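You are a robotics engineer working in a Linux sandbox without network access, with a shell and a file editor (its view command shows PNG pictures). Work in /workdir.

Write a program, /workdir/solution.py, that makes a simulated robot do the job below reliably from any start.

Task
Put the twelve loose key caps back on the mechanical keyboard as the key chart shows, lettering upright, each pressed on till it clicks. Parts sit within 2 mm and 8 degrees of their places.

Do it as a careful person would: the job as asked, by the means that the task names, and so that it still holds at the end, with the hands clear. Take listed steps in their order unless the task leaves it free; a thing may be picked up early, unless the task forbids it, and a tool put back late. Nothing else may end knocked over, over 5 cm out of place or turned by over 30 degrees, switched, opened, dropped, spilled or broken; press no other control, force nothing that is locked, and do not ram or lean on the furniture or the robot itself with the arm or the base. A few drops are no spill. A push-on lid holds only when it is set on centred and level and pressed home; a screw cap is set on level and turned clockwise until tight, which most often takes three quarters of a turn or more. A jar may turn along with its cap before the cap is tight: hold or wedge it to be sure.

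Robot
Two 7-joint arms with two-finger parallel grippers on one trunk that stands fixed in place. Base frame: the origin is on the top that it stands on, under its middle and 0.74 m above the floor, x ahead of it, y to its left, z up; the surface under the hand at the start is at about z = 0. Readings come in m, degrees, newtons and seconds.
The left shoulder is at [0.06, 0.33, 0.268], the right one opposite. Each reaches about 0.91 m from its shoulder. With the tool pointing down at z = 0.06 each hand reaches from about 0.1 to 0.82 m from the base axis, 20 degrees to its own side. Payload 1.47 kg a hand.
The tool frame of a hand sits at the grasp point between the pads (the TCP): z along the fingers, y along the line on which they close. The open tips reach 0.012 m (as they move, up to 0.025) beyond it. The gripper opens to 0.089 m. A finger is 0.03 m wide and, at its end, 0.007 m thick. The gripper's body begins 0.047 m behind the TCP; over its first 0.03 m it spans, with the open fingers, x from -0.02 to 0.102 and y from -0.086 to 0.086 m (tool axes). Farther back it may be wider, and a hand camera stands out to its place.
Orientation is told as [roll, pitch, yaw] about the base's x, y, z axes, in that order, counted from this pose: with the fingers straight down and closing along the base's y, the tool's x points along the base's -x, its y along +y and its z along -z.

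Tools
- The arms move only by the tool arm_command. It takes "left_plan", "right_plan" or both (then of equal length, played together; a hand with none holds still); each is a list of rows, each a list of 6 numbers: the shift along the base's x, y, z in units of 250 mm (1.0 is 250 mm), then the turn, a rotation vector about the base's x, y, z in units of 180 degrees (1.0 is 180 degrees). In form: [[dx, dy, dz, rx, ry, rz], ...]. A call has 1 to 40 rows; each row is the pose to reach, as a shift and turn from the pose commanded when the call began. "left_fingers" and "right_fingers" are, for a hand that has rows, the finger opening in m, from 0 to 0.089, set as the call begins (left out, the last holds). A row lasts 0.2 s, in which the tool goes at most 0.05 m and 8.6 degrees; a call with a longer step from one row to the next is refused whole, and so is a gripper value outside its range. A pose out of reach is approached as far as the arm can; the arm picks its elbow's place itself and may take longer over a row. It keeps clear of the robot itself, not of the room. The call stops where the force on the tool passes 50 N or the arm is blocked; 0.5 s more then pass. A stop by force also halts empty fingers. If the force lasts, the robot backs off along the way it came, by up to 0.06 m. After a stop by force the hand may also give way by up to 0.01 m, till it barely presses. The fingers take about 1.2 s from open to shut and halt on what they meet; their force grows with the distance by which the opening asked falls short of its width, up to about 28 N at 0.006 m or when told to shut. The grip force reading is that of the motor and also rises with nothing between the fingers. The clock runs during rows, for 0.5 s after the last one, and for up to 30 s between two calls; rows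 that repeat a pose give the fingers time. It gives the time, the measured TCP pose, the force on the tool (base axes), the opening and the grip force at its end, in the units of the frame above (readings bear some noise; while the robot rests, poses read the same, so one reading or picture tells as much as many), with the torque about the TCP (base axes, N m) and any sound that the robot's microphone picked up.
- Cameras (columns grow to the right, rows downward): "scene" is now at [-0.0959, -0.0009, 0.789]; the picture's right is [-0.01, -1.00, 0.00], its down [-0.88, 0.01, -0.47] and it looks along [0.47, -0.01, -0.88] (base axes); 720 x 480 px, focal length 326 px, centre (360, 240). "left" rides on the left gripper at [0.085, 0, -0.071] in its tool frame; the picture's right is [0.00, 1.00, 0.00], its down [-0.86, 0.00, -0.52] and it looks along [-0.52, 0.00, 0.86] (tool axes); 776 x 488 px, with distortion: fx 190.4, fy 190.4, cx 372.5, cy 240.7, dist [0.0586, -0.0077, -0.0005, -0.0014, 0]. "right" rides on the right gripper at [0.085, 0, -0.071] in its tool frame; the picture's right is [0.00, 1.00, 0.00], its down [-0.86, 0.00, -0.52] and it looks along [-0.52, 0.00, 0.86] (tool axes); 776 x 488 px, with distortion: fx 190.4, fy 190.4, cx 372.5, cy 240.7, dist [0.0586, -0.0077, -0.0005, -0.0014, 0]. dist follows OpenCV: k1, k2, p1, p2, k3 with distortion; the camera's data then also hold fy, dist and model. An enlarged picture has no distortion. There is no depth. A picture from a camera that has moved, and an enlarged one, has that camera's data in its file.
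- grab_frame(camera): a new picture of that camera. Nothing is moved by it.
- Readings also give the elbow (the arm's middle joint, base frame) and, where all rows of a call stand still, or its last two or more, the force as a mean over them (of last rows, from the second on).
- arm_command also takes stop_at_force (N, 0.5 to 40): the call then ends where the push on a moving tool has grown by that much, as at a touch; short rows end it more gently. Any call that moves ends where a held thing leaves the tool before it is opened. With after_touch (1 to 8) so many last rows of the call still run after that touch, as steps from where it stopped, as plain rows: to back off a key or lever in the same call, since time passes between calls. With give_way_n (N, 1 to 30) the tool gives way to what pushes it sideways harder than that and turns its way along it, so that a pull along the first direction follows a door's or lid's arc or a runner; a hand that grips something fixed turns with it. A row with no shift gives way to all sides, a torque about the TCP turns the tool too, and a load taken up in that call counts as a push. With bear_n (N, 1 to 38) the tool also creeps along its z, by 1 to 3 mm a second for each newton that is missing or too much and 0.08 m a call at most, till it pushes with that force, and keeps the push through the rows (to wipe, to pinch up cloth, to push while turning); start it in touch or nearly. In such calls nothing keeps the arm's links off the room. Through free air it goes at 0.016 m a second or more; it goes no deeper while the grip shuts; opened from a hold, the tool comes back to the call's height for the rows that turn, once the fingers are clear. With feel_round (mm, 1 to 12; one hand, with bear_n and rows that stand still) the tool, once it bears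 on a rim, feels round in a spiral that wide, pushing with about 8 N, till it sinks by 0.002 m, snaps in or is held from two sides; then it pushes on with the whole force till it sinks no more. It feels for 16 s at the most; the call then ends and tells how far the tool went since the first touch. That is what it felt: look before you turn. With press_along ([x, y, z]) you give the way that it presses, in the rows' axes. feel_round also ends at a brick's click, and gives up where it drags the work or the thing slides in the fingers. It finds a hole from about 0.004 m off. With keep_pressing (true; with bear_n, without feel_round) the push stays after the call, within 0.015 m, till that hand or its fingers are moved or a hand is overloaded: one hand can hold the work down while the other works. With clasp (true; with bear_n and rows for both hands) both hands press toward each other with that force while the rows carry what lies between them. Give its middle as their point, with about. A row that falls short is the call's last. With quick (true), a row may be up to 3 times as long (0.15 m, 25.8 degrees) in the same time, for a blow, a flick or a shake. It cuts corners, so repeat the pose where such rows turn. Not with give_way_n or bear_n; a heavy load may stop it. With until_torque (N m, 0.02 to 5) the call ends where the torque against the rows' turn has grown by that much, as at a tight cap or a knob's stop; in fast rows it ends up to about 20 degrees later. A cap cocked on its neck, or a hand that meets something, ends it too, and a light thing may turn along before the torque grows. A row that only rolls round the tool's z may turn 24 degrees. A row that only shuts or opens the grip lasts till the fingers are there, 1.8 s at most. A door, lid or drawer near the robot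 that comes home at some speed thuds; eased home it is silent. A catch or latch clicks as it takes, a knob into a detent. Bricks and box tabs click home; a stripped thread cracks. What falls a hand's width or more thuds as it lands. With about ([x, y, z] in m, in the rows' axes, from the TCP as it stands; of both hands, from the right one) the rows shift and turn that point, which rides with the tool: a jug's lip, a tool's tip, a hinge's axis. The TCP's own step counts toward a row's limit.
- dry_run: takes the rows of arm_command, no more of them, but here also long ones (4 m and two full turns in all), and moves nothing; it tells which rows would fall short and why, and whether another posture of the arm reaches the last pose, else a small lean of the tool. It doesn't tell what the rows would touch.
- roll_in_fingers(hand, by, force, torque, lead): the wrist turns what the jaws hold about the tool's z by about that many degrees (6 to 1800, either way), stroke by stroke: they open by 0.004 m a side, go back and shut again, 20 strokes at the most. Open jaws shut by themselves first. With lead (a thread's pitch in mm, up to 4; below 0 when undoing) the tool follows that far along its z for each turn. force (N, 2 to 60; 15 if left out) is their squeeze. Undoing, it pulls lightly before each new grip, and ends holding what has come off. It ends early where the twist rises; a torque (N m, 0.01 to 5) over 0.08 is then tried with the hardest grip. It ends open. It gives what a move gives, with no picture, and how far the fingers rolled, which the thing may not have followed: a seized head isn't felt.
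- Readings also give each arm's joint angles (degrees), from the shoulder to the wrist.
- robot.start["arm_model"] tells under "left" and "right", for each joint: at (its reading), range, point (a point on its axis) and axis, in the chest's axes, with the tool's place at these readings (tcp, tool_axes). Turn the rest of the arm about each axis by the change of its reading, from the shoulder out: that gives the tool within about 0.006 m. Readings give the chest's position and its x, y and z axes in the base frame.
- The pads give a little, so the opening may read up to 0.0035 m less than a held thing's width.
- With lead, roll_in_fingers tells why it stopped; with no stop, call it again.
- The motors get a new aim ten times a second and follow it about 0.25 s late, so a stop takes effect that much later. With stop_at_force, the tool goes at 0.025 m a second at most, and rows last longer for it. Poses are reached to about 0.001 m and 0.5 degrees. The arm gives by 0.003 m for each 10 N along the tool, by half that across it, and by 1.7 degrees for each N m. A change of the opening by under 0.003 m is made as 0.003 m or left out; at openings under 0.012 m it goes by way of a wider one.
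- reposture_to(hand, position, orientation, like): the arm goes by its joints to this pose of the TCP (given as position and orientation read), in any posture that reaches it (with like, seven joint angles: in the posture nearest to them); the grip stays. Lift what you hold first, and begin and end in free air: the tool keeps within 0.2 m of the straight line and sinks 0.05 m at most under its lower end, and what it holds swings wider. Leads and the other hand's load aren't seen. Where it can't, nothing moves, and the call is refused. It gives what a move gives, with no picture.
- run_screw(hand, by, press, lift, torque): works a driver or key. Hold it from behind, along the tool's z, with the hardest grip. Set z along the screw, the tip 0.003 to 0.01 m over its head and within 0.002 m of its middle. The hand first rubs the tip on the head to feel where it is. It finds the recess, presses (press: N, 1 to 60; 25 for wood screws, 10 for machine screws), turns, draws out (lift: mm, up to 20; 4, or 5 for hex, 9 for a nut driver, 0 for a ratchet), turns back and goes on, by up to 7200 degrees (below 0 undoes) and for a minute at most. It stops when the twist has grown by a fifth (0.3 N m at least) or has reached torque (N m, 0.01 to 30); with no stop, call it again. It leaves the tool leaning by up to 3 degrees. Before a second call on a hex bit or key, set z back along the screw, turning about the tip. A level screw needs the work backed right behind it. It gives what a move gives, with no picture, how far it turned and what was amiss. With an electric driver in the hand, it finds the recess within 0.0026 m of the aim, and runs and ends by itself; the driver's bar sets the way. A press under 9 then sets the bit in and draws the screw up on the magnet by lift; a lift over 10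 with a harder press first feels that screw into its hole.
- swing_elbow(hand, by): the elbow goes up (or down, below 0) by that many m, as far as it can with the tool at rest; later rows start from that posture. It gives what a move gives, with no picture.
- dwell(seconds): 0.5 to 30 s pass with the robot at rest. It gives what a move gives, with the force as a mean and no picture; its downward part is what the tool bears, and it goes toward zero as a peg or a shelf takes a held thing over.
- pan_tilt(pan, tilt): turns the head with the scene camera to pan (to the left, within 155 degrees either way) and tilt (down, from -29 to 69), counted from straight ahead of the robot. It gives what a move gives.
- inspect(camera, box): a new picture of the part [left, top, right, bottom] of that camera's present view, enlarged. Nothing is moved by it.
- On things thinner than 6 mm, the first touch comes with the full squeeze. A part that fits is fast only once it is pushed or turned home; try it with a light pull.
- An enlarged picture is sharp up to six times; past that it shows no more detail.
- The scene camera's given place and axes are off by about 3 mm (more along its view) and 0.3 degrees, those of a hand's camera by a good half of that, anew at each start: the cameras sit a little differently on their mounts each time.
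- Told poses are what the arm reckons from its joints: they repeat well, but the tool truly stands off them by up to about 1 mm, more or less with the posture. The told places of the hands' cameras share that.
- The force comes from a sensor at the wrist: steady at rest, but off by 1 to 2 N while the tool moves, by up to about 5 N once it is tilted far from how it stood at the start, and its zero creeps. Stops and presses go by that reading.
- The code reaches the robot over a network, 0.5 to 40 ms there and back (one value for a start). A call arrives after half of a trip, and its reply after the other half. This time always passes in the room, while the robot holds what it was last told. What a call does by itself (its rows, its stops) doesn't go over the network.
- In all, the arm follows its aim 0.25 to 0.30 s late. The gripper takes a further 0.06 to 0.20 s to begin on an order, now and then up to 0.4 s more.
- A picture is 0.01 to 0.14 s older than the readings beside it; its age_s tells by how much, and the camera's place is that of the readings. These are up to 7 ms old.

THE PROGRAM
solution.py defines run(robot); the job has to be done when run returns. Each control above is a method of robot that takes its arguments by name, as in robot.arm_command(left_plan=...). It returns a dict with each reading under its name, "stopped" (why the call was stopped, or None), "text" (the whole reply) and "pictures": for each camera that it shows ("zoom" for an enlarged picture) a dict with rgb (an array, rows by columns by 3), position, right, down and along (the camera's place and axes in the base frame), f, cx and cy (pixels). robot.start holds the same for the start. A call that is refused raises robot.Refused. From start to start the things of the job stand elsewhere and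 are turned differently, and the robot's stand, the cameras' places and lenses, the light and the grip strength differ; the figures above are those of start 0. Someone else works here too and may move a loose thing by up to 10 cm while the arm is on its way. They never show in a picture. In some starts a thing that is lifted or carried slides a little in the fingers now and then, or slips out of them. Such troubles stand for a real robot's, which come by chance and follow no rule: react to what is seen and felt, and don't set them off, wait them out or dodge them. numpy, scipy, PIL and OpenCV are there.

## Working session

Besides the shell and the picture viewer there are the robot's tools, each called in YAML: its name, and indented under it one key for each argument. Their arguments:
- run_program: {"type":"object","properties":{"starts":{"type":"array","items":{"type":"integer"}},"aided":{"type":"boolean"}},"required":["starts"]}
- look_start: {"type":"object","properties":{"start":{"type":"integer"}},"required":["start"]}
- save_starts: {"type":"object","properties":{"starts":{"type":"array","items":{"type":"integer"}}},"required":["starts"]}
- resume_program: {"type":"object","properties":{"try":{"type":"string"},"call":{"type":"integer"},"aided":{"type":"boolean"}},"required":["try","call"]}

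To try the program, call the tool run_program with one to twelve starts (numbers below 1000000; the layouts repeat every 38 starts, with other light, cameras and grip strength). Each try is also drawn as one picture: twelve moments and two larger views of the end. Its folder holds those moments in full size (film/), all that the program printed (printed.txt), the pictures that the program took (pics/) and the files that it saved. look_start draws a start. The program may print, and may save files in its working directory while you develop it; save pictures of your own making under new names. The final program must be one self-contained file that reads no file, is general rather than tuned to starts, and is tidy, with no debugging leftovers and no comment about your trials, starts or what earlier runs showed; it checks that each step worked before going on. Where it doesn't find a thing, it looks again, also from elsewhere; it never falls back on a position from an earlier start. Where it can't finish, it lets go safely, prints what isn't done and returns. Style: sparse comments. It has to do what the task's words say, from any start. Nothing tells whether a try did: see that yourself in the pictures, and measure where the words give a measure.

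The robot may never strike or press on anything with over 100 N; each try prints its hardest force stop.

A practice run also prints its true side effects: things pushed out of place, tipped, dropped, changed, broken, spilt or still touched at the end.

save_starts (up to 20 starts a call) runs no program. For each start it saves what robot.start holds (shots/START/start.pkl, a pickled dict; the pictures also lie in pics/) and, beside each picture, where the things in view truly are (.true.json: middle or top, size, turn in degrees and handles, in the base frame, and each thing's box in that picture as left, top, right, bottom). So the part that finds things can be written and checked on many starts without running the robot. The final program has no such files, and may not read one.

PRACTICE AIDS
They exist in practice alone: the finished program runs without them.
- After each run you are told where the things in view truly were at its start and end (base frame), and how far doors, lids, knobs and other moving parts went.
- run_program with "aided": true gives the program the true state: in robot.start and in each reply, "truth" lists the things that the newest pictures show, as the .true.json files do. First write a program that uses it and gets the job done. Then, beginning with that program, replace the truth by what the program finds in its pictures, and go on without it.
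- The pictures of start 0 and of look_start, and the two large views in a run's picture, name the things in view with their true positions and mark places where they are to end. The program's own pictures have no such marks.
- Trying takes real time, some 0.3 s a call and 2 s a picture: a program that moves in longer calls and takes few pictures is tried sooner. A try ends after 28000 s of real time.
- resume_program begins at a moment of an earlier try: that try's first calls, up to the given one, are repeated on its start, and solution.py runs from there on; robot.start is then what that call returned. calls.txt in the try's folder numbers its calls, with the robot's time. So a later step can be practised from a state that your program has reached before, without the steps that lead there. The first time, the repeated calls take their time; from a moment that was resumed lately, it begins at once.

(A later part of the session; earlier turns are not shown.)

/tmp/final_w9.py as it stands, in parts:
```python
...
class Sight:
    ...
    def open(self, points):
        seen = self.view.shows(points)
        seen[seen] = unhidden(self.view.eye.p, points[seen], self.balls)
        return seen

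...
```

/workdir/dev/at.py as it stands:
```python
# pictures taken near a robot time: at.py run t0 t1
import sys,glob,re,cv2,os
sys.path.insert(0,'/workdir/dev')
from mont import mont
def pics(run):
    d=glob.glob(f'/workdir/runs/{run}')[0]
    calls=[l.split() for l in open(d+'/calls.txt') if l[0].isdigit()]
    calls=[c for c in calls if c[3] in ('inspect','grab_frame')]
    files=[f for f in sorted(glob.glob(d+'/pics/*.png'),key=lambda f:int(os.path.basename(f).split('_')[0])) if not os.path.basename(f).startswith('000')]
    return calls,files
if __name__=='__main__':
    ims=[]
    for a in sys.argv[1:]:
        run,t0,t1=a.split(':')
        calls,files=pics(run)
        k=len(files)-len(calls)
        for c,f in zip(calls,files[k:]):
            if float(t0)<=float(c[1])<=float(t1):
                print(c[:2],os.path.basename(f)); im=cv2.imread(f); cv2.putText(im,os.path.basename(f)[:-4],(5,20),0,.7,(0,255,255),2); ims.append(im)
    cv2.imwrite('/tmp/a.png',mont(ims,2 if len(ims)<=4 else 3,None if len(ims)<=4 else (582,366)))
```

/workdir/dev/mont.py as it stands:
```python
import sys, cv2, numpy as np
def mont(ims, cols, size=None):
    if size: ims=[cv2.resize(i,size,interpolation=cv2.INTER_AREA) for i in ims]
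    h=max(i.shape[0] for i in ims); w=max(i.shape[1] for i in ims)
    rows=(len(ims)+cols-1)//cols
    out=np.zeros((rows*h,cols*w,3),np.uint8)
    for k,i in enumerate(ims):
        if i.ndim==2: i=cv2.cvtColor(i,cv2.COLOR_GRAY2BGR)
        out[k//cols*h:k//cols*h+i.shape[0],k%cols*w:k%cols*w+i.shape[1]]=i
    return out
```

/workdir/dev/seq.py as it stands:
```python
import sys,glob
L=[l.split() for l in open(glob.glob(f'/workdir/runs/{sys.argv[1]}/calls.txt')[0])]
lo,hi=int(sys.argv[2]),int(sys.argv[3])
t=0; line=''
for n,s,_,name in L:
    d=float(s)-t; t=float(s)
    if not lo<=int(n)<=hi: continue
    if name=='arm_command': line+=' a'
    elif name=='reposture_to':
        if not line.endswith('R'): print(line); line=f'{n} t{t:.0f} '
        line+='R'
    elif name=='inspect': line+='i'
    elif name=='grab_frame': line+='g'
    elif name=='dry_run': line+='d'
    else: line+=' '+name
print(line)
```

```bash
cd /workdir && python3 dev/seq.py 058_start202 1950 5000 | cut -c1-150 | head -120; head -5 runs/058_start202/calls.txt; ls runs/058_start202/pics | wc -l; cat runs/058_start202/pics/$(ls runs/058_start202/pics | grep json | sed -n 100p)
```

```text
dgii
1954 t2128 RRdigi
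1960 t2132 Rdig
1964 t2136 RRdgi
1969 t2141 Rdgi a
1974 t2146 RRRdig
1980 t2153 RRRRdgi
1987 t2161 Rdgi
1991 t2163 RRRRdigi a
2000 t2172 RRRRRRRRRRRdigii
2016 t2210 RRRRRRRRRRRRdigii
2033 t2229 RRRRRRRRdig
2044 t2248 RRRRRdgi
2052 t2262 Rdg
2055 t2267 RRdgi
2060 t2272 RRdigi
2066 t2276 Rdg
2069 t2278 RRdgii
2075 t2282 RRdig
2080 t2286 RRRdgiiiii a
2091 t2295 RRdigii
2098 t2301 RRRRRRRRdigi
2110 t2316 RRRRRdigi a
2120 t2328 RRdig
2125 t2331 RRRRRRdigii
2136 t2343 RRRRdigii
2145 t2354 RRRRRdg
2152 t2369 RRdgi
2157 t2373 RRRdig
2163 t2380 RRRdgi
2169 t2389 Rdgii a
2175 t2393 RRRdig
2181 t2401 Rdig
2185 t2404 RRRdgi a
2192 t2412 RRdig
2197 t2416 RRRdg
2202 t2424 Rdg
2205 t2427 RRdgi a
2211 t2434 RRRdigi
2218 t2440 RRRRdg
2224 t2449 RRRRdgi
2231 t2458 RRRRRRRdig
2241 t2469 RRRRRdgii a
2251 t2485 RRRRRdigi
2260 t2497 Rdig
2264 t2500 Rdgi a
2269 t2503 RRRRdigii a
2279 t2513 RRdigi
2285 t2517 RRRRRdgii a
2295 t2527 RRRRRdig
2303 t2540 RRRRRRRRdg
2313 t2552 RRR agggiiiii a
2326 t2563 RRRRdigi
2334 t2571 RRRRRdgi
2342 t2580 RRdigi a
2349 t2586 RRRRdig
2356 t2594 RRRRRRRdg
2365 t2608 RRdgiiiii
2374 t2614 RRdigi
2380 t2616 Rdigi a
2386 t2620 RRRRRRdigi
2396 t2631 RRRRRdigii
2406 t2642 RRRRRdig a
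2415 t2653 RRRdigi a
2423 t2660 RRRdig
2429 t2668 RRRRdgi a
2437 t2677 RRRRdigii a
2447 t2688 RRRRRdigi
2456 t2699 RRdigi a
2463 t2703 RRRRRdigii a
2474 t2721 RRRRRdigi
2483 t2733 RRRRRRdigi
2493 t2748 RRdgii
2499 t2752 RRdigi a
2506 t2759 RRRRRdig
2514 t2768 RRRRRdg
2521 t2775 RR
1 1.2 s pan_tilt
2 1.2 s grab_frame
3 3.3 s arm_command
4 4.8 s arm_command
5 4.8 s grab_frame
1608
{"position": [0.4764, -0.4551, 0.3307], "right": [-0.002, -1.0, 0.0009], "down": [-0.8562, 0.0022, 0.5166], "along": [-0.5166, 0.0003, -0.8562], "f": 190.4, "cx": 372.5, "cy": 240.7, "fy": 190.4, "dist": [0.0586, -0.0077, -0.0005, -0.0014, 0], "model": "radial", "age_s": 0.036}
```

```bash
cd /workdir && python3 dev/at.py 058_start202:1876:1915
```

```text
['1725', '1876.3'] 1792_zoom.png
['1729', '1879.5'] 1796_zoom.png
['1745', '1903.1'] 1813_scene.png
['1746', '1903.2'] 1814_left.png
['1747', '1903.2'] 1815_right.png
['1748', '1905.3'] 1816_zoom.png
['1749', '1905.6'] 1817_zoom.png
['1750', '1905.8'] 1818_zoom.png
['1751', '1906.0'] 1819_zoom.png
['1752', '1906.1'] 1820_zoom.png
['1753', '1906.2'] 1821_zoom.png
['1754', '1906.2'] 1822_zoom.png
```

View /tmp/a.png

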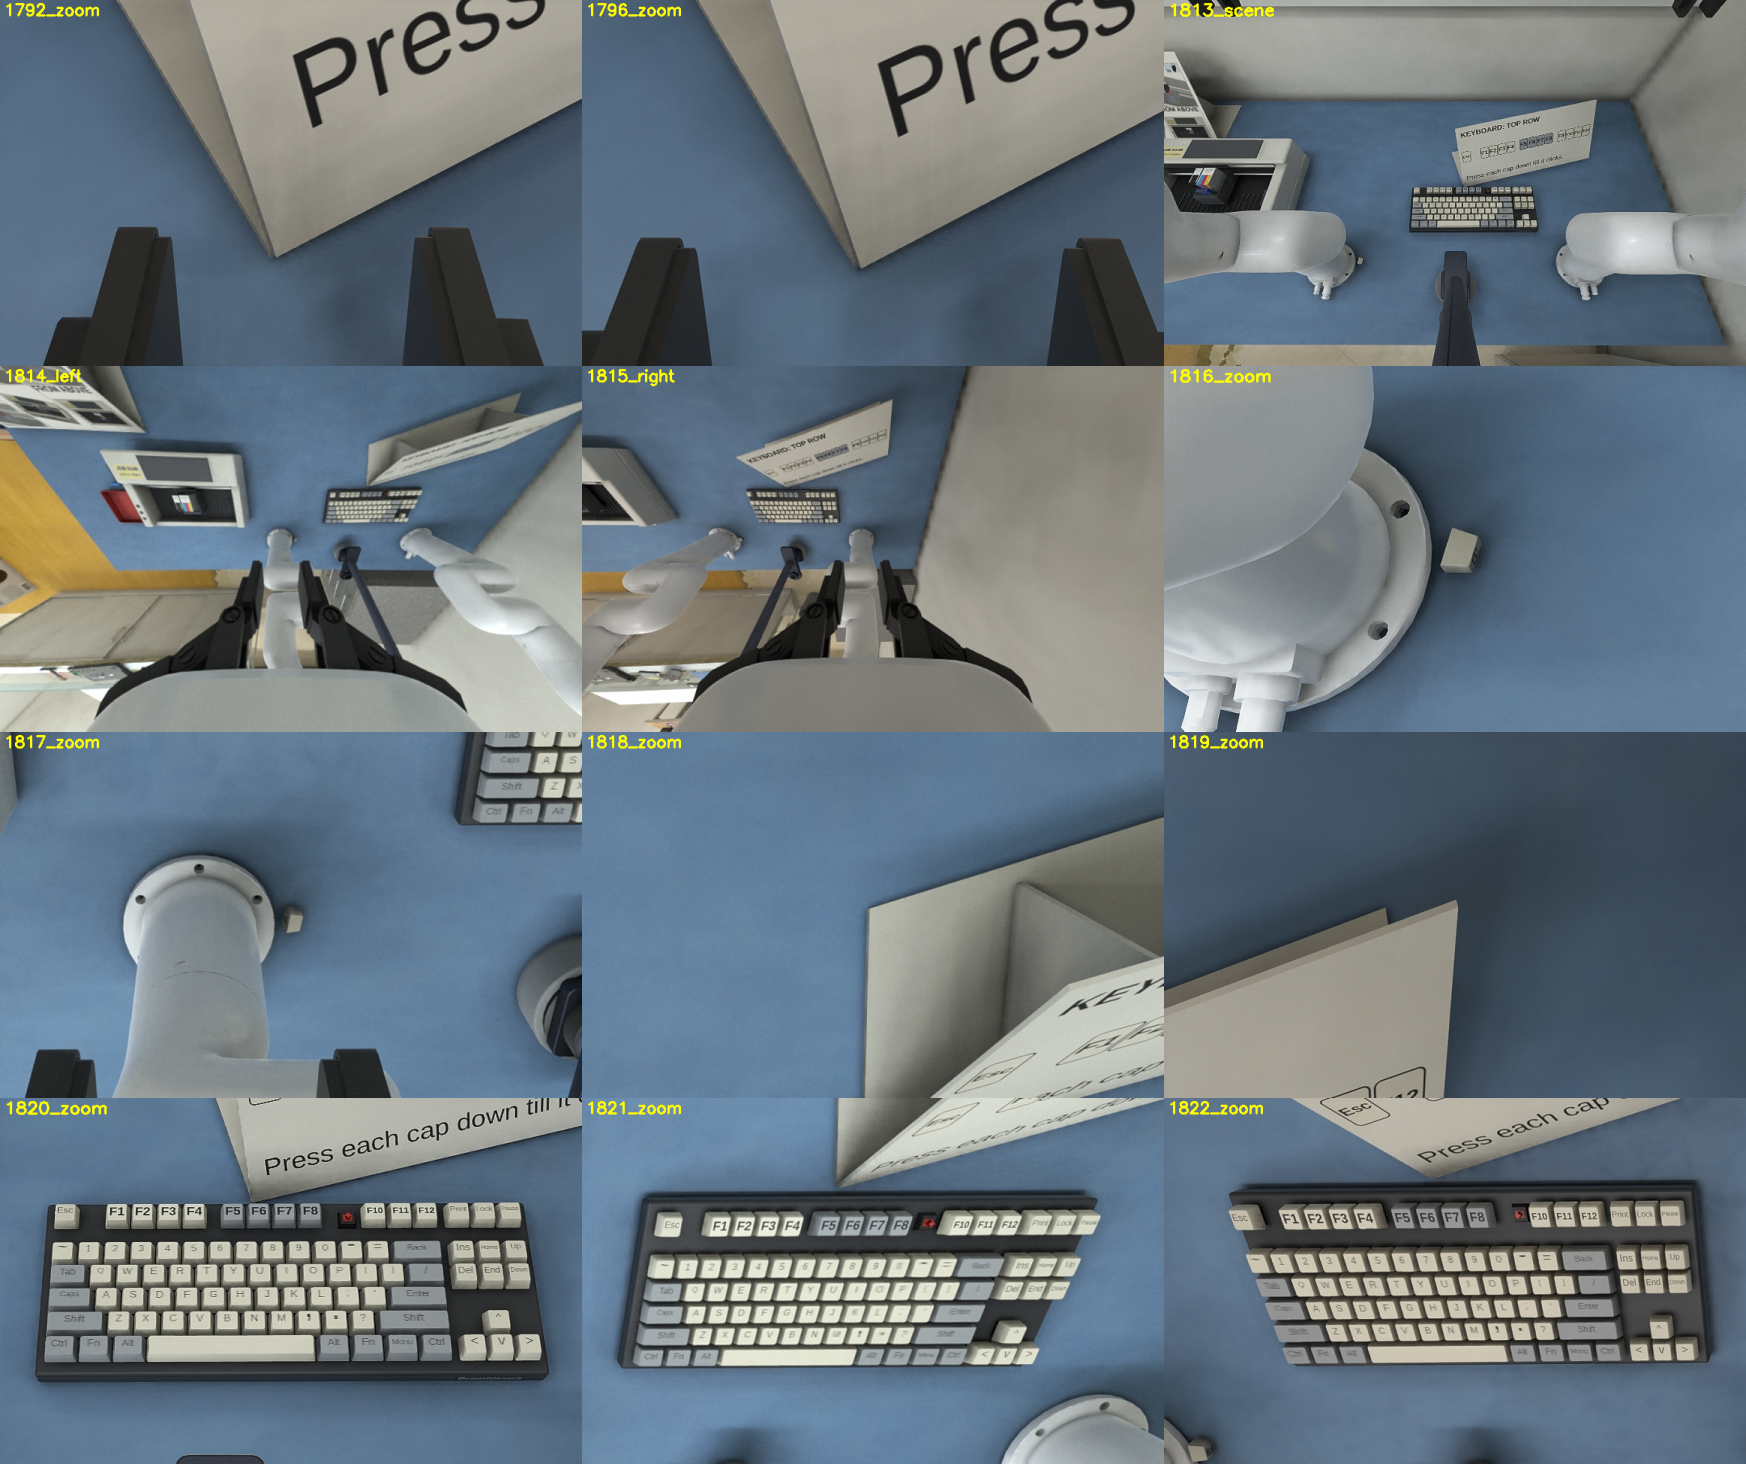

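```bash
cd /workdir && cat src/p5_survey.py
```

```text
# ---------------------------------------------------------------- finding things on the desk

# Keys in pitches: row's middle, from, to, brightness.
KEYS = [(y, 0, 15, 0.6) for y in (1.2, 0.2, -0.8, -1.8, -2.8)] + [
    (1.2, 0, 13, 1), (0.2, 1.5, 13.5, 1), (-0.8, 1.75, 12.75, 1), (-1.8, 2.25, 12.25, 1), (-2.8, 3.75, 10, 1),
    (2.8, 0, 1, 1), (-1.8, 16.25, 17.25, 1)] + [(y, 15.25, 18.25, 1) for y in (2.8, 1.2, 0.2, -2.8)]


def blueness(view):
    rgb = cv2.GaussianBlur(view.rgb.astype(np.float32), (0, 0), 0.7) + 4
    return np.log(rgb[..., 2] / rgb[..., 0])


def desk_tint(view):
    points = grid(span(0.3, 0.01) + 0.3, span(0.55, 0.01))
    values = view.sample(points, blueness(view))[view.shows(points)]
    return np.median(values[np.abs(values - np.percentile(values, 85)) < 0.1])


def disc(radius):
    return cv2.getStructuringElement(cv2.MORPH_ELLIPSE, (2 * radius + 1,) * 2)


def unhidden(eye, points, balls):
    """Which points no ball hides from the eye."""
    middles, radius = balls
    towards, far = middles - eye, norm(middles - eye)
    keep = far > radius + 0.012
    towards, edge = (towards / far[:, None])[keep], np.sqrt(1 - (radius[keep] / far[keep]) ** 2)
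    rays = (points - eye).reshape(-1, 3).astype(np.float32)
    rays /= norm(rays)[:, None]
    clear = [(part @ np.float32(towards.T) < edge).all(1) for part in np.array_split(rays, len(rays) // 4000 + 1)]
    return np.concatenate(clear).reshape(points.shape[:-1])


def unblocked(eye, points, room):
    """Which points neither the keyboard nor the chart hides from the eye."""
    rays = eye - points
    heights = (0.002, 0.012, 0.025, 0.05, 0.08, 0.11, 0.14, 0.16, 0.172)
    return np.all([room.to_things(points + rays * np.minimum(height / rays[..., 2:], 1)) > 0.003
                   for height in heights], 0)


class Sight:
    """A plain picture of the desk, with what the robot hid of it."""

    def __init__(self, view, tint, balls):
        self.view, self.balls = view, balls
        self.off_desk = tint - blueness(view)

    def open(self, points):
        seen = self.view.shows(points)
        seen[seen] = unhidden(self.view.eye.p, points[seen], self.balls)
        return seen

    def desk(self, points):
        return (np.abs(self.view.sample(points, self.off_desk)) < 0.13) & self.view.shows(points)

    def bare(self, points):
        """Whether nothing but the desk shows at all these points."""
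        return bool(self.view.shows(points).all() and (self.view.sample(points, self.off_desk) < 0.07).all())

    def spots(self, room):
        """Places of the small things that lie on the desk."""
        points = cv2.resize(room.cells(), None, fx=2, fy=2, interpolation=cv2.INTER_LINEAR) + TOP / 2
        off = np.clip(self.view.sample(points, self.off_desk), 0, 0.3)
        small = cv2.GaussianBlur(cv2.morphologyEx(off, cv2.MORPH_TOPHAT, disc(8)), (0, 0), 2)
        peaks = (small == cv2.dilate(small, disc(6))) & (small > 0.06)
        points = points[peaks][np.argsort(-small[peaks])]
        return points[self.open(points) & unblocked(self.view.eye.p, points, room) & room.on_desk(points)]


def measure_desk(room, sights):
    """Takes the desk's far and side edges as walls."""
    points = room.cells()
    desk = cv2.morphologyEx(np.any([sight.desk(points) for sight in sights], 0).astype(np.uint8),
                            cv2.MORPH_OPEN, disc(2))
    xs, ys = points[desk.sum(1) > 12, 0, 0], points[0, desk.sum(0) > 12, 1]
    if not len(xs) or not len(ys):
        raise Trouble("the desk is not in view")
    room.desk = np.array([[xs.min(), ys.min()], [xs.max(), ys.max()]])


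def scan(image, pattern, cell, middle, yaws):
    """Where the pattern matches best in a square top view round this middle: score and pose."""
    best, half = (-1.0, None), (len(image) - 1) / 2
    for yaw in yaws:
        turned = cv2.warpAffine(image, cv2.getRotationMatrix2D((half, half), float(yaw), 1), image.shape)
        scores = cv2.matchTemplate(turned, pattern, cv2.TM_CCOEFF_NORMED)
        _, score, _, corner = cv2.minMaxLoc(scores)
        if score > best[0]:
            offset = (corner + (np.array(pattern.shape[::-1]) - 1) / 2 - half) * cell
            best = score, Pose.flat(*middle[:2], yaw) * Pose.flat(*offset, 0)
    return best


def key_blocks(seated):
    middles = {number: SLOT_X[number - 1] / PITCH + 9.125 for number in seated}
    return KEYS + [(ROW_Y / PITCH, x - 0.5, x + 0.5, 0.6 if group(number) == 1 else 1) for number, x in middles.items()]


def keyboard_pattern(cell, seated):
    points = grid(span(0.178, cell), span(0.068, cell), KEY_TOP - 0.003)
    x, y = points[..., 0] / PITCH + 9.125, points[..., 1] / PITCH
    shades, soft = np.zeros(x.shape, np.float32), max(cell, 0.005) / PITCH
    for row, begin, end, level in key_blocks(seated):
        inside = np.minimum(np.minimum(x - begin, end - x), 0.52 - np.abs(y - row))
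        shades = np.maximum(shades, level * np.clip(inside / soft + 0.4, 0, 1))
    return points, shades.astype(np.float32)


def find_keyboard(views, seated):
    """The keyboard's pose, as the median over the views that agree with the best one; None if none shows it."""
    cell, middle, found = 0.006, [0.3, 0], []
    points = grid(span(0.8, cell) + middle[0], span(0.8, cell) + middle[1], KEY_TOP)
    grain = np.random.default_rng(0).normal(0, 6, points.shape[:2]).astype(np.float32)
    for view in views:
        image = view.sample(points, cv2.GaussianBlur(view.gray, (0, 0), 1)) + grain
        _, guess = scan(image, keyboard_pattern(cell, seated)[1], cell, middle, range(0, 360, 5))
        found.append(align(view, guess, *keyboard_pattern(0.002, seated), (10, 10, 0, 0, 0, 4)))
    best, top = max(found, key=lambda match: match[1])
    note("  keyboard", *[f"{score:.2f} {(pose.p[:2] * 1000).round(1)} {pose.yaw:.1f}" for pose, score in found])
    if top < 0.6:
        return None
    offs = [best.inverse() * pose for pose, score in found if score > top - 0.15 and pose.near(best, 0.015, 3)]
    return best * Pose.flat(*np.median([(*off.p[:2], off.yaw) for off in offs], 0))


def covered(room, sights, points):
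    """1 where something covers the desk in every sight, -1 where the desk shows, 0 where it is hidden."""
    seen = [sight.open(points) & unblocked(sight.view.eye.p, points, room) for sight in sights]
    desk = np.any([sight.desk(points) for sight in sights], 0)
    return np.where(desk, -1, np.any(seen, 0)).astype(np.float32)


def find_chart(room, sights):
    """The tent card behind the keyboard, by the front and the ends of its foot."""
    cell, middle = 0.003, room.keyboard.world([0, 0.25, 0])
    room.chart = None
    points = grid(span(0.42, cell) + middle[0], span(0.42, cell) + middle[1])
    image = np.where(room.to_keyboard(points) < 0.02, -1, covered(room, sights, points)).astype(np.float32)
    foot = grid(span(CHART[0] / 2 + 0.03, cell), span(0.03, cell))
    pattern = np.float32((np.abs(foot[..., 0]) < CHART[0] / 2) & (foot[..., 1] > 0))
    score, front = scan(cv2.GaussianBlur(image, (0, 0), 1), pattern, cell, middle, room.keyboard.yaw + span(40, 1))
    if score > 0.75:
        room.chart = front * Pose.flat(0, CHART[1] / 2, 0)


def map_clutter(room, sights):
    points = room.cells()
    room.clutter = None
    things = (covered(room, sights, points) > 0) & room.on_desk(points) & (room.to_things(points) > 0.015)
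    things = cv2.morphologyEx(things.astype(np.uint8), cv2.MORPH_OPEN, disc(4))
    room.clutter = np.minimum(cv2.distanceTransform(1 - things, cv2.DIST_L2, 5) * room.CELL, 1)
```

```bash
cd /workdir && python3 dev/at.py 058_start202:488:660 && python3 - <<'E'
import json,glob,sys
sys.path.insert(0,'dev')
from at import pics
calls,files=pics('058_start202')
k=len(files)-len(calls)
for c,f in zip(calls,files[k:]):
    if 488<=float(c[1])<=660:
        j=json.load(open(f[:-4]+'.json')); print(c[:2],f.split('/')[-1],j['position'],j['along'])
E
```

```text
['473', '490.4'] 518_zoom.png
['480', '498.1'] 525_zoom.png
['489', '512.6'] 535_scene.png
['490', '512.6'] 536_left.png
['491', '512.6'] 537_right.png
['492', '514.9'] 538_zoom.png
['493', '515.2'] 539_zoom.png
['494', '515.4'] 540_zoom.png
['495', '515.4'] 541_zoom.png
['496', '515.5'] 542_zoom.png
['502', '524.1'] 548_zoom.png
['503', '524.4'] 549_right.png
['504', '524.5'] 550_zoom.png
['510', '533.8'] 556_zoom.png
['520', '543.9'] 567_zoom.png
['531', '558.8'] 578_zoom.png
['536', '564.6'] 583_zoom.png
['545', '579.7'] 593_scene.png
['546', '579.7'] 594_left.png
['547', '579.7'] 595_right.png
['548', '581.9'] 596_zoom.png
['549', '582.1'] 597_zoom.png
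['550', '582.4'] 598_zoom.png
['551', '582.6'] 599_zoom.png
['552', '582.6'] 600_zoom.png
['553', '582.6'] 601_zoom.png
['558', '588.4'] 606_zoom.png
['559', '588.4'] 607_zoom.png
['581', '619.0'] 630_zoom.png
['582', '619.3'] 631_right.png
['583', '619.4'] 632_zoom.png
['588', '623.7'] 637_zoom.png
['593', '631.2'] 642_zoom.png
['610', '653.7'] 661_scene.png
['611', '653.7'] 662_left.png
['612', '653.7'] 663_right.png
['613', '655.7'] 664_zoom.png
['614', '655.9'] 665_zoom.png
['615', '656.2'] 666_zoom.png
['616', '656.4'] 667_zoom.png
['617', '656.6'] 668_zoom.png
['618', '656.7'] 669_zoom.png
['619', '656.8'] 670_zoom.png
['620', '656.8'] 671_zoom.png
['473', '490.4'] 518_zoom.png [-0.0901, 0.1465, 0.0752] [0.393, 0.8179, -0.4203]
['480', '498.1'] 525_zoom.png [-0.0839, 0.1674, 0.0429] [0.3937, 0.8175, -0.4205]
['489', '512.6'] 535_scene.png [-0.0956, -0.0, 0.7894] [0.4703, 0.0, -0.8825]
['490', '512.6'] 536_left.png [0.4062, 0.3302, 0.645] [-0.5181, -0.0015, -0.8553]
['491', '512.6'] 537_right.png [0.4038, -0.3298, 0.6455] [-0.5171, 0.0027, -0.856]
['492', '514.9'] 538_zoom.png [-0.0956, -0.0, 0.7894] [0.4703, 0.0, -0.8825]
['493', '515.2'] 539_zoom.png [0.4062, 0.3302, 0.645] [-0.5181, -0.0015, -0.8553]
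['494', '515.4'] 540_zoom.png [-0.0956, -0.0, 0.7894] [0.4703, 0.0, -0.8825]
['495', '515.4'] 541_zoom.png [0.4062, 0.3302, 0.645] [-0.5182, -0.0015, -0.8553]
['496', '515.5'] 542_zoom.png [0.4038, -0.3298, 0.6455] [-0.5171, 0.0026, -0.856]
['502', '524.1'] 548_zoom.png [0.0748, 0.111, 0.0756] [-0.0783, 0.9033, -0.422]
['503', '524.4'] 549_right.png [0.0749, 0.1111, 0.0756] [-0.0778, 0.9033, -0.422]
['504', '524.5'] 550_zoom.png [0.0749, 0.1111, 0.0757] [-0.0778, 0.9033, -0.422]
['510', '533.8'] 556_zoom.png [0.3272, -0.4933, 0.1213] [-0.6691, 0.1273, -0.7322]
['520', '543.9'] 567_zoom.png [0.3178, -0.4892, 0.0817] [-0.6715, 0.125, -0.7304]
['531', '558.8'] 578_zoom.png [0.3678, -0.3992, 0.141] [-0.5164, 0.0015, -0.8564]
['536', '564.6'] 583_zoom.png [0.3681, -0.3971, 0.102] [-0.5168, -0.0128, -0.856]
['545', '579.7'] 593_scene.png [-0.0957, -0.0, 0.7894] [0.4703, -0.0001, -0.8825]
['546', '579.7'] 594_left.png [0.4062, 0.3298, 0.6449] [-0.5182, -0.0012, -0.8553]
['547', '579.7'] 595_right.png [0.4037, -0.3297, 0.6459] [-0.5151, -0.0011, -0.8572]
['548', '581.9'] 596_zoom.png [-0.0956, -0.0, 0.7894] [0.4703, 0.0, -0.8825]
['549', '582.1'] 597_zoom.png [-0.0956, -0.0, 0.7894] [0.4703, 0.0, -0.8825]
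['550', '582.4'] 598_zoom.png [0.4061, 0.3301, 0.6449] [-0.5182, -0.0015, -0.8553]
['551', '582.6'] 599_zoom.png [-0.0956, -0.0, 0.7894] [0.4703, 0.0, -0.8825]
['552', '582.6'] 600_zoom.png [0.4061, 0.3301, 0.6449] [-0.5181, -0.0016, -0.8553]
['553', '582.6'] 601_zoom.png [0.4038, -0.3293, 0.6458] [-0.5157, -0.0026, -0.8568]
['558', '588.4'] 606_zoom.png [0.3899, 0.0062, 0.1613] [-0.5198, 0.0003, -0.8542]
['559', '588.4'] 607_zoom.png [0.39, 0.0061, 0.1613] [-0.52, 0.0007, -0.8541]
['581', '619.0'] 630_zoom.png [0.0754, 0.111, 0.0762] [-0.0759, 0.9044, -0.4198]
['582', '619.3'] 631_right.png [0.0753, 0.1111, 0.0763] [-0.0751, 0.9049, -0.419]
['583', '619.4'] 632_zoom.png [0.075, 0.1111, 0.0763] [-0.0753, 0.905, -0.4187]
['588', '623.7'] 637_zoom.png [0.2934, 0.1406, 0.1421] [0.5138, 0.0021, -0.8579]
['593', '631.2'] 642_zoom.png [0.3362, 0.14, 0.1673] [0.2879, -0.0015, -0.9577]
['610', '653.7'] 661_scene.png [-0.0957, -0.0, 0.7894] [0.4703, -0.0001, -0.8825]
['611', '653.7'] 662_left.png [0.4064, 0.3296, 0.6449] [-0.5183, -0.001, -0.8552]
['612', '653.7'] 663_right.png [0.4036, -0.3298, 0.6461] [-0.5159, 0.0016, -0.8566]
['613', '655.7'] 664_zoom.png [-0.0956, -0.0, 0.7894] [0.4703, 0.0, -0.8825]
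['614', '655.9'] 665_zoom.png [-0.0956, -0.0, 0.7894] [0.4703, 0.0, -0.8825]
['615', '656.2'] 666_zoom.png [0.4063, 0.3301, 0.6449] [-0.5181, -0.0015, -0.8553]
['616', '656.4'] 667_zoom.png [0.4063, 0.33, 0.6449] [-0.5181, -0.0015, -0.8553]
['617', '656.6'] 668_zoom.png [0.4041, -0.3296, 0.6456] [-0.5181, 0.001, -0.8553]
['618', '656.7'] 669_zoom.png [-0.0956, -0.0, 0.7894] [0.4703, 0.0, -0.8825]
['619', '656.8'] 670_zoom.png [0.4063, 0.3301, 0.6449] [-0.5181, -0.0015, -0.8553]
['620', '656.8'] 671_zoom.png [0.4041, -0.3296, 0.6456] [-0.5181, 0.0011, -0.8553]
```

```bash
cd /workdir && python3 - <<'E'
import cv2,sys
sys.path.insert(0,'dev')
from mont import mont
ims=[]
for n in ['518_zoom','525_zoom','538_zoom','548_zoom','549_right','550_zoom','630_zoom','632_zoom','596_zoom']:
    im=cv2.imread(f'runs/058_start202/pics/{n}.png'); cv2.putText(im,n,(5,20),0,.7,(0,255,255),2); ims.append(im)
cv2.imwrite('/tmp/a.png',mont(ims,3,(582,366)))
E
```

```text
(no output)
```

View /tmp/a.png

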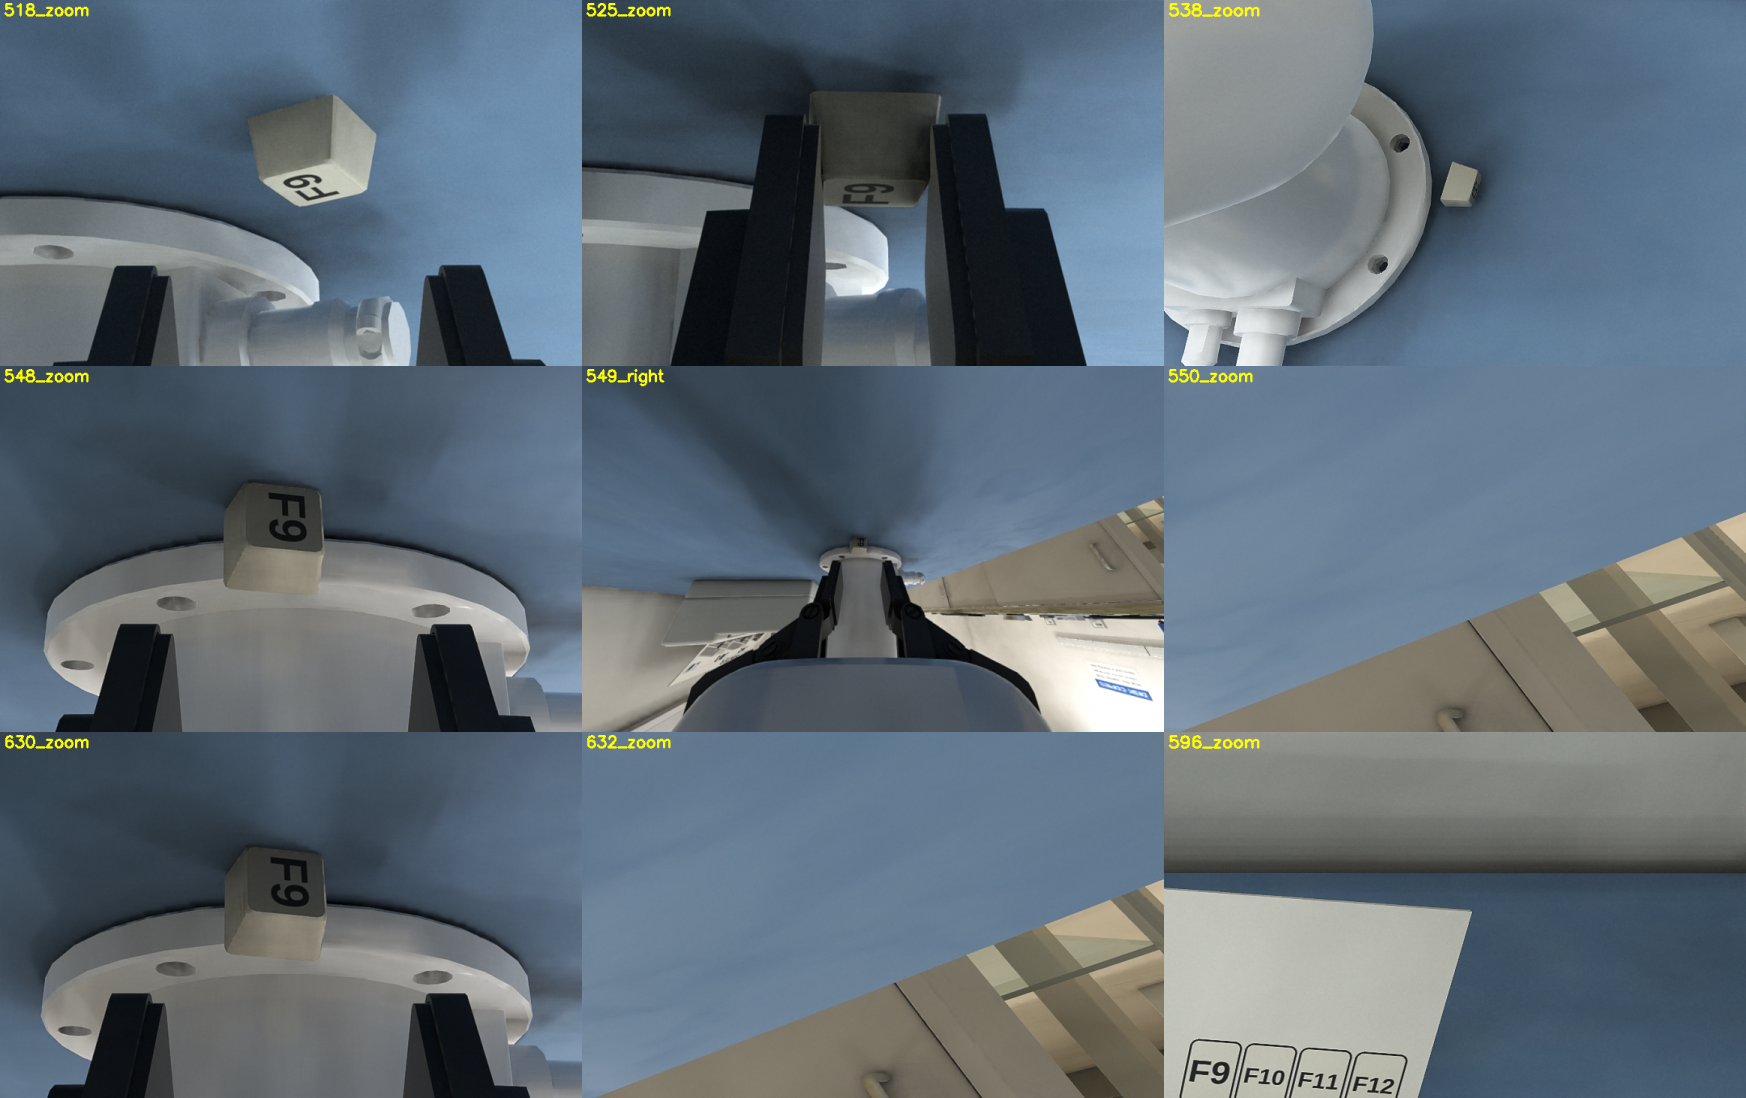

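```bash
cd /workdir && python3 dev/seq.py 058_start190 300 760 | cut -c1-150; python3 - <<'E'
import json,glob,sys
sys.path.insert(0,'dev')
from at import pics
calls,files=pics('058_start190')
k=len(files)-len(calls)
for c,f in zip(calls,files[k:]):
    if 335<=float(c[1])<=760:
        j=json.load(open(f[:-4]+'.json')); print(c[:2],f.split('/')[-1],j['position'],j['along'])
E
```

```text
 a a ai a
305 t321 Rdi ai a a a a a a a a a a a a a ai a
326 t342 RRdi a a a a a a a a
338 t358 RR agggiiiii a
350 t371 RRdi a a a ai a
360 t382 Rd a a a a a
367 t393 Rdi a a a a a ai a
378 t404 RRdi a ai a a a a a a a a a a a a ai a
400 t431 RRRdi a a a a a ai a
413 t450 RRRRd a a a a a
423 t464 Rdi a a a a a ai a
434 t478 Rdi ai a a a a a a a a a a a a a ai a
455 t500 RRRRRRRRdi a a a a a a ai a
474 t529 RRRRRRRR a a
484 t547 Rgggiiiii a
494 t557 RRRdi a a a a a a a ai a
509 t573 RRRd a a a a a
518 t588 RRdi a a ai a
527 t598 Rdi a a a ai a a a a a a a a a a a a ai a
550 t622 RRdigiii a a a
561 t633 RRRgggiiiii a
573 t645 Rdi a a ai a
581 t654 Rd a a a a a
588 t665 RRRdi a a ai a
598 t678 RRdi a a a ai a a a a a a a a a a a a a a ai a
624 t705 RRRRRRdig
633 t726 RRRRR a agggiiiiii a
650 t743 RRRdigii a a a
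661 t755 RRgggiiiii
671 t763 Rdg
674 t767 RRdg
678 t772 Rdg
681 t774 RRdgi
686 t778 Rdg
689 t780 RRdgiiii a
698 t786 RRRRRRRdigii a
711 t803 RRRRdigii
720 t813 RRRRRdigii
730 t824 RRRRdigi a
739 t836 RRdig a
745 t842 RRRRRRRRRRRdigi a
['324', '338.2'] 362_zoom.png [0.2332, 0.0301, 0.1653] [0.0034, 0.5152, -0.857]
['329', '344.4'] 367_zoom.png [0.2236, 0.2909, 0.154] [-0.4513, -0.24, -0.8594]
['341', '362.9'] 380_scene.png [-0.0957, 0.0, 0.7893] [0.4702, 0.0003, -0.8826]
['342', '362.9'] 381_left.png [0.4064, 0.33, 0.6452] [-0.5153, -0.0002, -0.857]
['343', '362.9'] 382_right.png [0.4081, -0.3312, 0.6452] [-0.52, 0.0026, -0.8542]
['344', '365.2'] 383_zoom.png [-0.0957, 0.0, 0.7893] [0.4702, 0.0003, -0.8826]
['345', '365.3'] 384_zoom.png [0.4064, 0.33, 0.6452] [-0.5152, -0.0002, -0.8571]
['346', '365.5'] 385_zoom.png [-0.0957, 0.0, 0.7893] [0.4702, 0.0003, -0.8826]
['347', '365.5'] 386_zoom.png [0.4064, 0.33, 0.6452] [-0.5152, -0.0002, -0.8571]
['348', '365.5'] 387_zoom.png [0.4081, -0.3312, 0.6452] [-0.52, 0.0026, -0.8542]
['353', '372.7'] 392_zoom.png [0.2428, -0.1572, 0.0976] [-0.7434, -0.3479, -0.5714]
['358', '378.6'] 397_zoom.png [0.2239, -0.1588, 0.0619] [-0.7397, -0.3501, -0.5746]
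['369', '393.2'] 409_zoom.png [0.3293, -0.2301, 0.141] [-0.4486, 0.257, -0.856]
['376', '400.8'] 416_zoom.png [0.3293, -0.2314, 0.1008] [-0.4475, 0.2596, -0.8558]
['381', '406.6'] 422_zoom.png [0.2331, 0.1335, 0.1639] [0.0063, -0.5166, -0.8562]
['384', '408.6'] 425_zoom.png [0.2342, 0.1342, 0.1443] [0.0057, -0.5242, -0.8515]
['398', '423.1'] 439_zoom.png [0.2332, 0.1343, 0.1649] [0.0059, -0.5232, -0.8522]
['404', '433.0'] 446_zoom.png [0.0074, -0.1029, 0.0978] [0.3075, -0.7596, -0.5731]
['411', '440.7'] 453_zoom.png [0.0105, -0.1144, 0.0602] [0.3023, -0.7669, -0.5661]
['425', '463.8'] 468_zoom.png [0.1851, -0.268, 0.1417] [0.2551, 0.4461, -0.8578]
['432', '471.4'] 475_zoom.png [0.1836, -0.2691, 0.1004] [0.2645, 0.4463, -0.8549]
['436', '478.0'] 480_zoom.png [0.235, 0.182, 0.1649] [-0.0025, -0.5168, -0.8561]
['438', '479.0'] 482_zoom.png [0.2353, 0.1821, 0.1438] [-0.0052, -0.5227, -0.8525]
['453', '494.8'] 497_zoom.png [0.2342, 0.1818, 0.165] [-0.0005, -0.52, -0.8542]
['464', '515.0'] 509_zoom.png [-0.1526, 0.2259, 0.1211] [0.6419, 0.24, -0.7283]
['472', '523.6'] 517_zoom.png [-0.1492, 0.2308, 0.0818] [0.6393, 0.2438, -0.7292]
['485', '546.7'] 531_scene.png [-0.0956, 0.0, 0.7893] [0.4702, 0.0003, -0.8826]
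['486', '546.7'] 532_left.png [0.4056, 0.331, 0.6454] [-0.5171, -0.0005, -0.8559]
['487', '546.8'] 533_right.png [0.4081, -0.3312, 0.6452] [-0.52, 0.0025, -0.8542]
['488', '549.0'] 534_zoom.png [-0.0957, 0.0, 0.7893] [0.4702, 0.0003, -0.8826]
['489', '549.2'] 535_zoom.png [0.4081, -0.3312, 0.6452] [-0.52, 0.0025, -0.8542]
['490', '549.5'] 536_zoom.png [-0.0957, 0.0, 0.7893] [0.4702, 0.0003, -0.8826]
['491', '549.5'] 537_zoom.png [0.4067, 0.3302, 0.6455] [-0.5163, 0.0009, -0.8564]
['492', '549.5'] 538_zoom.png [0.4081, -0.3312, 0.6452] [-0.52, 0.0025, -0.8542]
['498', '559.7'] 544_zoom.png [0.0081, 0.1582, 0.1711] [-0.0502, 0.006, -0.9987]
['507', '569.2'] 553_zoom.png [-0.019, 0.1623, 0.1373] [-0.051, 0.0022, -0.9987]
['521', '588.6'] 568_zoom.png [0.2812, 0.2976, 0.1417] [0.258, -0.4489, -0.8556]
['525', '593.6'] 572_zoom.png [0.2815, 0.2978, 0.1019] [0.258, -0.4479, -0.8561]
['529', '597.9'] 576_zoom.png [0.2364, 0.1126, 0.1661] [-0.0043, -0.5146, -0.8575]
['534', '601.7'] 581_zoom.png [0.2366, 0.1129, 0.1462] [-0.0026, -0.5191, -0.8547]
['548', '617.1'] 596_zoom.png [0.2364, 0.1124, 0.1662] [-0.0009, -0.5175, -0.8557]
['553', '624.2'] 601_zoom.png [0.1478, 0.1223, 0.0987] [0.0091, 0.8201, -0.5721]
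['554', '624.4'] 602_right.png [0.1478, 0.1222, 0.0986] [0.01, 0.8201, -0.5722]
['555', '624.5'] 603_zoom.png [0.1478, 0.1221, 0.0986] [0.0103, 0.82, -0.5723]
['556', '624.8'] 604_zoom.png [0.1477, 0.122, 0.0986] [0.0107, 0.82, -0.5723]
['557', '625.0'] 605_zoom.png [0.1475, 0.122, 0.0988] [0.0107, 0.8202, -0.5721]
['564', '637.5'] 612_scene.png [-0.0957, 0.0, 0.7893] [0.4702, 0.0002, -0.8826]
['565', '637.5'] 613_left.png [0.4063, 0.3293, 0.6454] [-0.5162, 0.0013, -0.8565]
['566', '637.5'] 614_right.png [0.4078, -0.3313, 0.646] [-0.5151, -0.001, -0.8572]
['567', '639.6'] 615_zoom.png [-0.0957, 0.0, 0.7893] [0.4702, 0.0003, -0.8826]
['568', '639.7'] 616_zoom.png [0.4081, -0.3306, 0.6458] [-0.5161, -0.0026, -0.8565]
['569', '640.0'] 617_zoom.png [-0.0957, 0.0, 0.7893] [0.4702, 0.0003, -0.8826]
['570', '640.0'] 618_zoom.png [0.4063, 0.3294, 0.6454] [-0.5161, 0.0012, -0.8565]
['571', '640.0'] 619_zoom.png [0.4081, -0.3306, 0.6458] [-0.5162, -0.0026, -0.8565]
['575', '644.9'] 623_zoom.png [0.2886, 0.4305, 0.0745] [-0.7185, -0.5558, -0.4183]
['579', '649.8'] 627_zoom.png [0.2725, 0.4186, 0.0422] [-0.7189, -0.555, -0.4186]
['592', '669.1'] 640_zoom.png [0.304, 0.3614, 0.1401] [-0.2613, -0.4517, -0.853]
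['596', '674.6'] 645_zoom.png [0.3058, 0.3639, 0.1016] [-0.2614, -0.4474, -0.8553]
['601', '679.3'] 650_zoom.png [0.2359, 0.2614, 0.1661] [-0.0012, -0.5163, -0.8564]
['606', '683.1'] 655_zoom.png [0.2363, 0.2617, 0.1463] [-0.0016, -0.516, -0.8566]
['622', '700.1'] 671_zoom.png [0.2357, 0.2618, 0.1658] [-0.0007, -0.5222, -0.8529]
['631', '723.0'] 681_zoom.png [0.3352, 0.2708, 0.1623] [0.3397, -0.1948, -0.9202]
['632', '723.2'] 682_left.png [0.3355, 0.2708, 0.1624] [0.3396, -0.1951, -0.9202]
['640', '735.1'] 690_scene.png [-0.0957, 0.0, 0.7893] [0.4702, 0.0003, -0.8826]
['641', '735.1'] 691_left.png [0.4056, 0.3303, 0.6456] [-0.5165, -0.001, -0.8563]
['642', '735.2'] 692_right.png [0.4074, -0.3311, 0.6464] [-0.5133, 0.0016, -0.8581]
['643', '737.1'] 693_zoom.png [-0.0957, 0.0, 0.7893] [0.4702, 0.0003, -0.8826]
['644', '737.2'] 694_zoom.png [-0.0957, 0.0, 0.7893] [0.4702, 0.0003, -0.8826]
['645', '737.4'] 695_zoom.png [0.4074, -0.3311, 0.6463] [-0.5134, 0.0016, -0.8581]
['646', '737.6'] 696_zoom.png [-0.0957, 0.0, 0.7893] [0.4702, 0.0003, -0.8826]
['647', '737.7'] 697_zoom.png [0.4056, 0.3303, 0.6457] [-0.5165, -0.001, -0.8563]
['648', '737.7'] 698_zoom.png [0.4074, -0.3311, 0.6463] [-0.5134, 0.0016, -0.8581]
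['654', '746.6'] 704_zoom.png [0.148, 0.1216, 0.0983] [0.0095, 0.8189, -0.5739]
['655', '746.8'] 705_right.png [0.1475, 0.1219, 0.0984] [0.0086, 0.8198, -0.5726]
['656', '746.8'] 706_zoom.png [0.1477, 0.1219, 0.0982] [0.0087, 0.8197, -0.5727]
['657', '747.1'] 707_zoom.png [0.1478, 0.122, 0.0983] [0.0088, 0.82, -0.5724]
['663', '757.3'] 713_scene.png [-0.0957, 0.0, 0.7893] [0.4702, 0.0002, -0.8826]
['664', '757.3'] 714_left.png [0.4056, 0.3302, 0.6457] [-0.5165, -0.0009, -0.8562]
['665', '757.4'] 715_right.png [0.4077, -0.3313, 0.6456] [-0.5165, 0.0012, -0.8563]
['666', '759.4'] 716_zoom.png [-0.0957, 0.0, 0.7893] [0.4702, 0.0003, -0.8826]
['667', '759.5'] 717_zoom.png [0.4079, -0.3306, 0.6457] [-0.5175, -0.001, -0.8556]
['668', '759.8'] 718_zoom.png [-0.0957, 0.0, 0.7893] [0.4702, 0.0003, -0.8826]
['669', '759.8'] 719_zoom.png [0.4055, 0.3304, 0.6457] [-0.5165, -0.001, -0.8563]
['670', '759.8'] 720_zoom.png [0.4079, -0.3306, 0.6457] [-0.5175, -0.0009, -0.8556]
```

```bash
cd /workdir && cat > dev/show.py <<'E'
import cv2,sys,glob
sys.path.insert(0,'/workdir/dev')
from mont import mont
run=sys.argv[1]; ims=[]
for n in sys.argv[2:]:
    if ':' in n: run,n=n.split(':')
    f=glob.glob(f'/workdir/runs/{run}/pics/{int(n):03d}_*.png')[0]
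    im=cv2.imread(f); cv2.putText(im,f.split('/')[-1][:-4],(5,20),0,.7,(0,255,255),2); ims.append(im)
cv2.imwrite('/tmp/a.png',mont(ims,2 if len(ims)<=4 else 3,None if len(ims)<=4 else (582,366)))
E
python3 dev/show.py 058_start190 367 383 384 601 704 509 517 534 535
```

```text
(no output)
```

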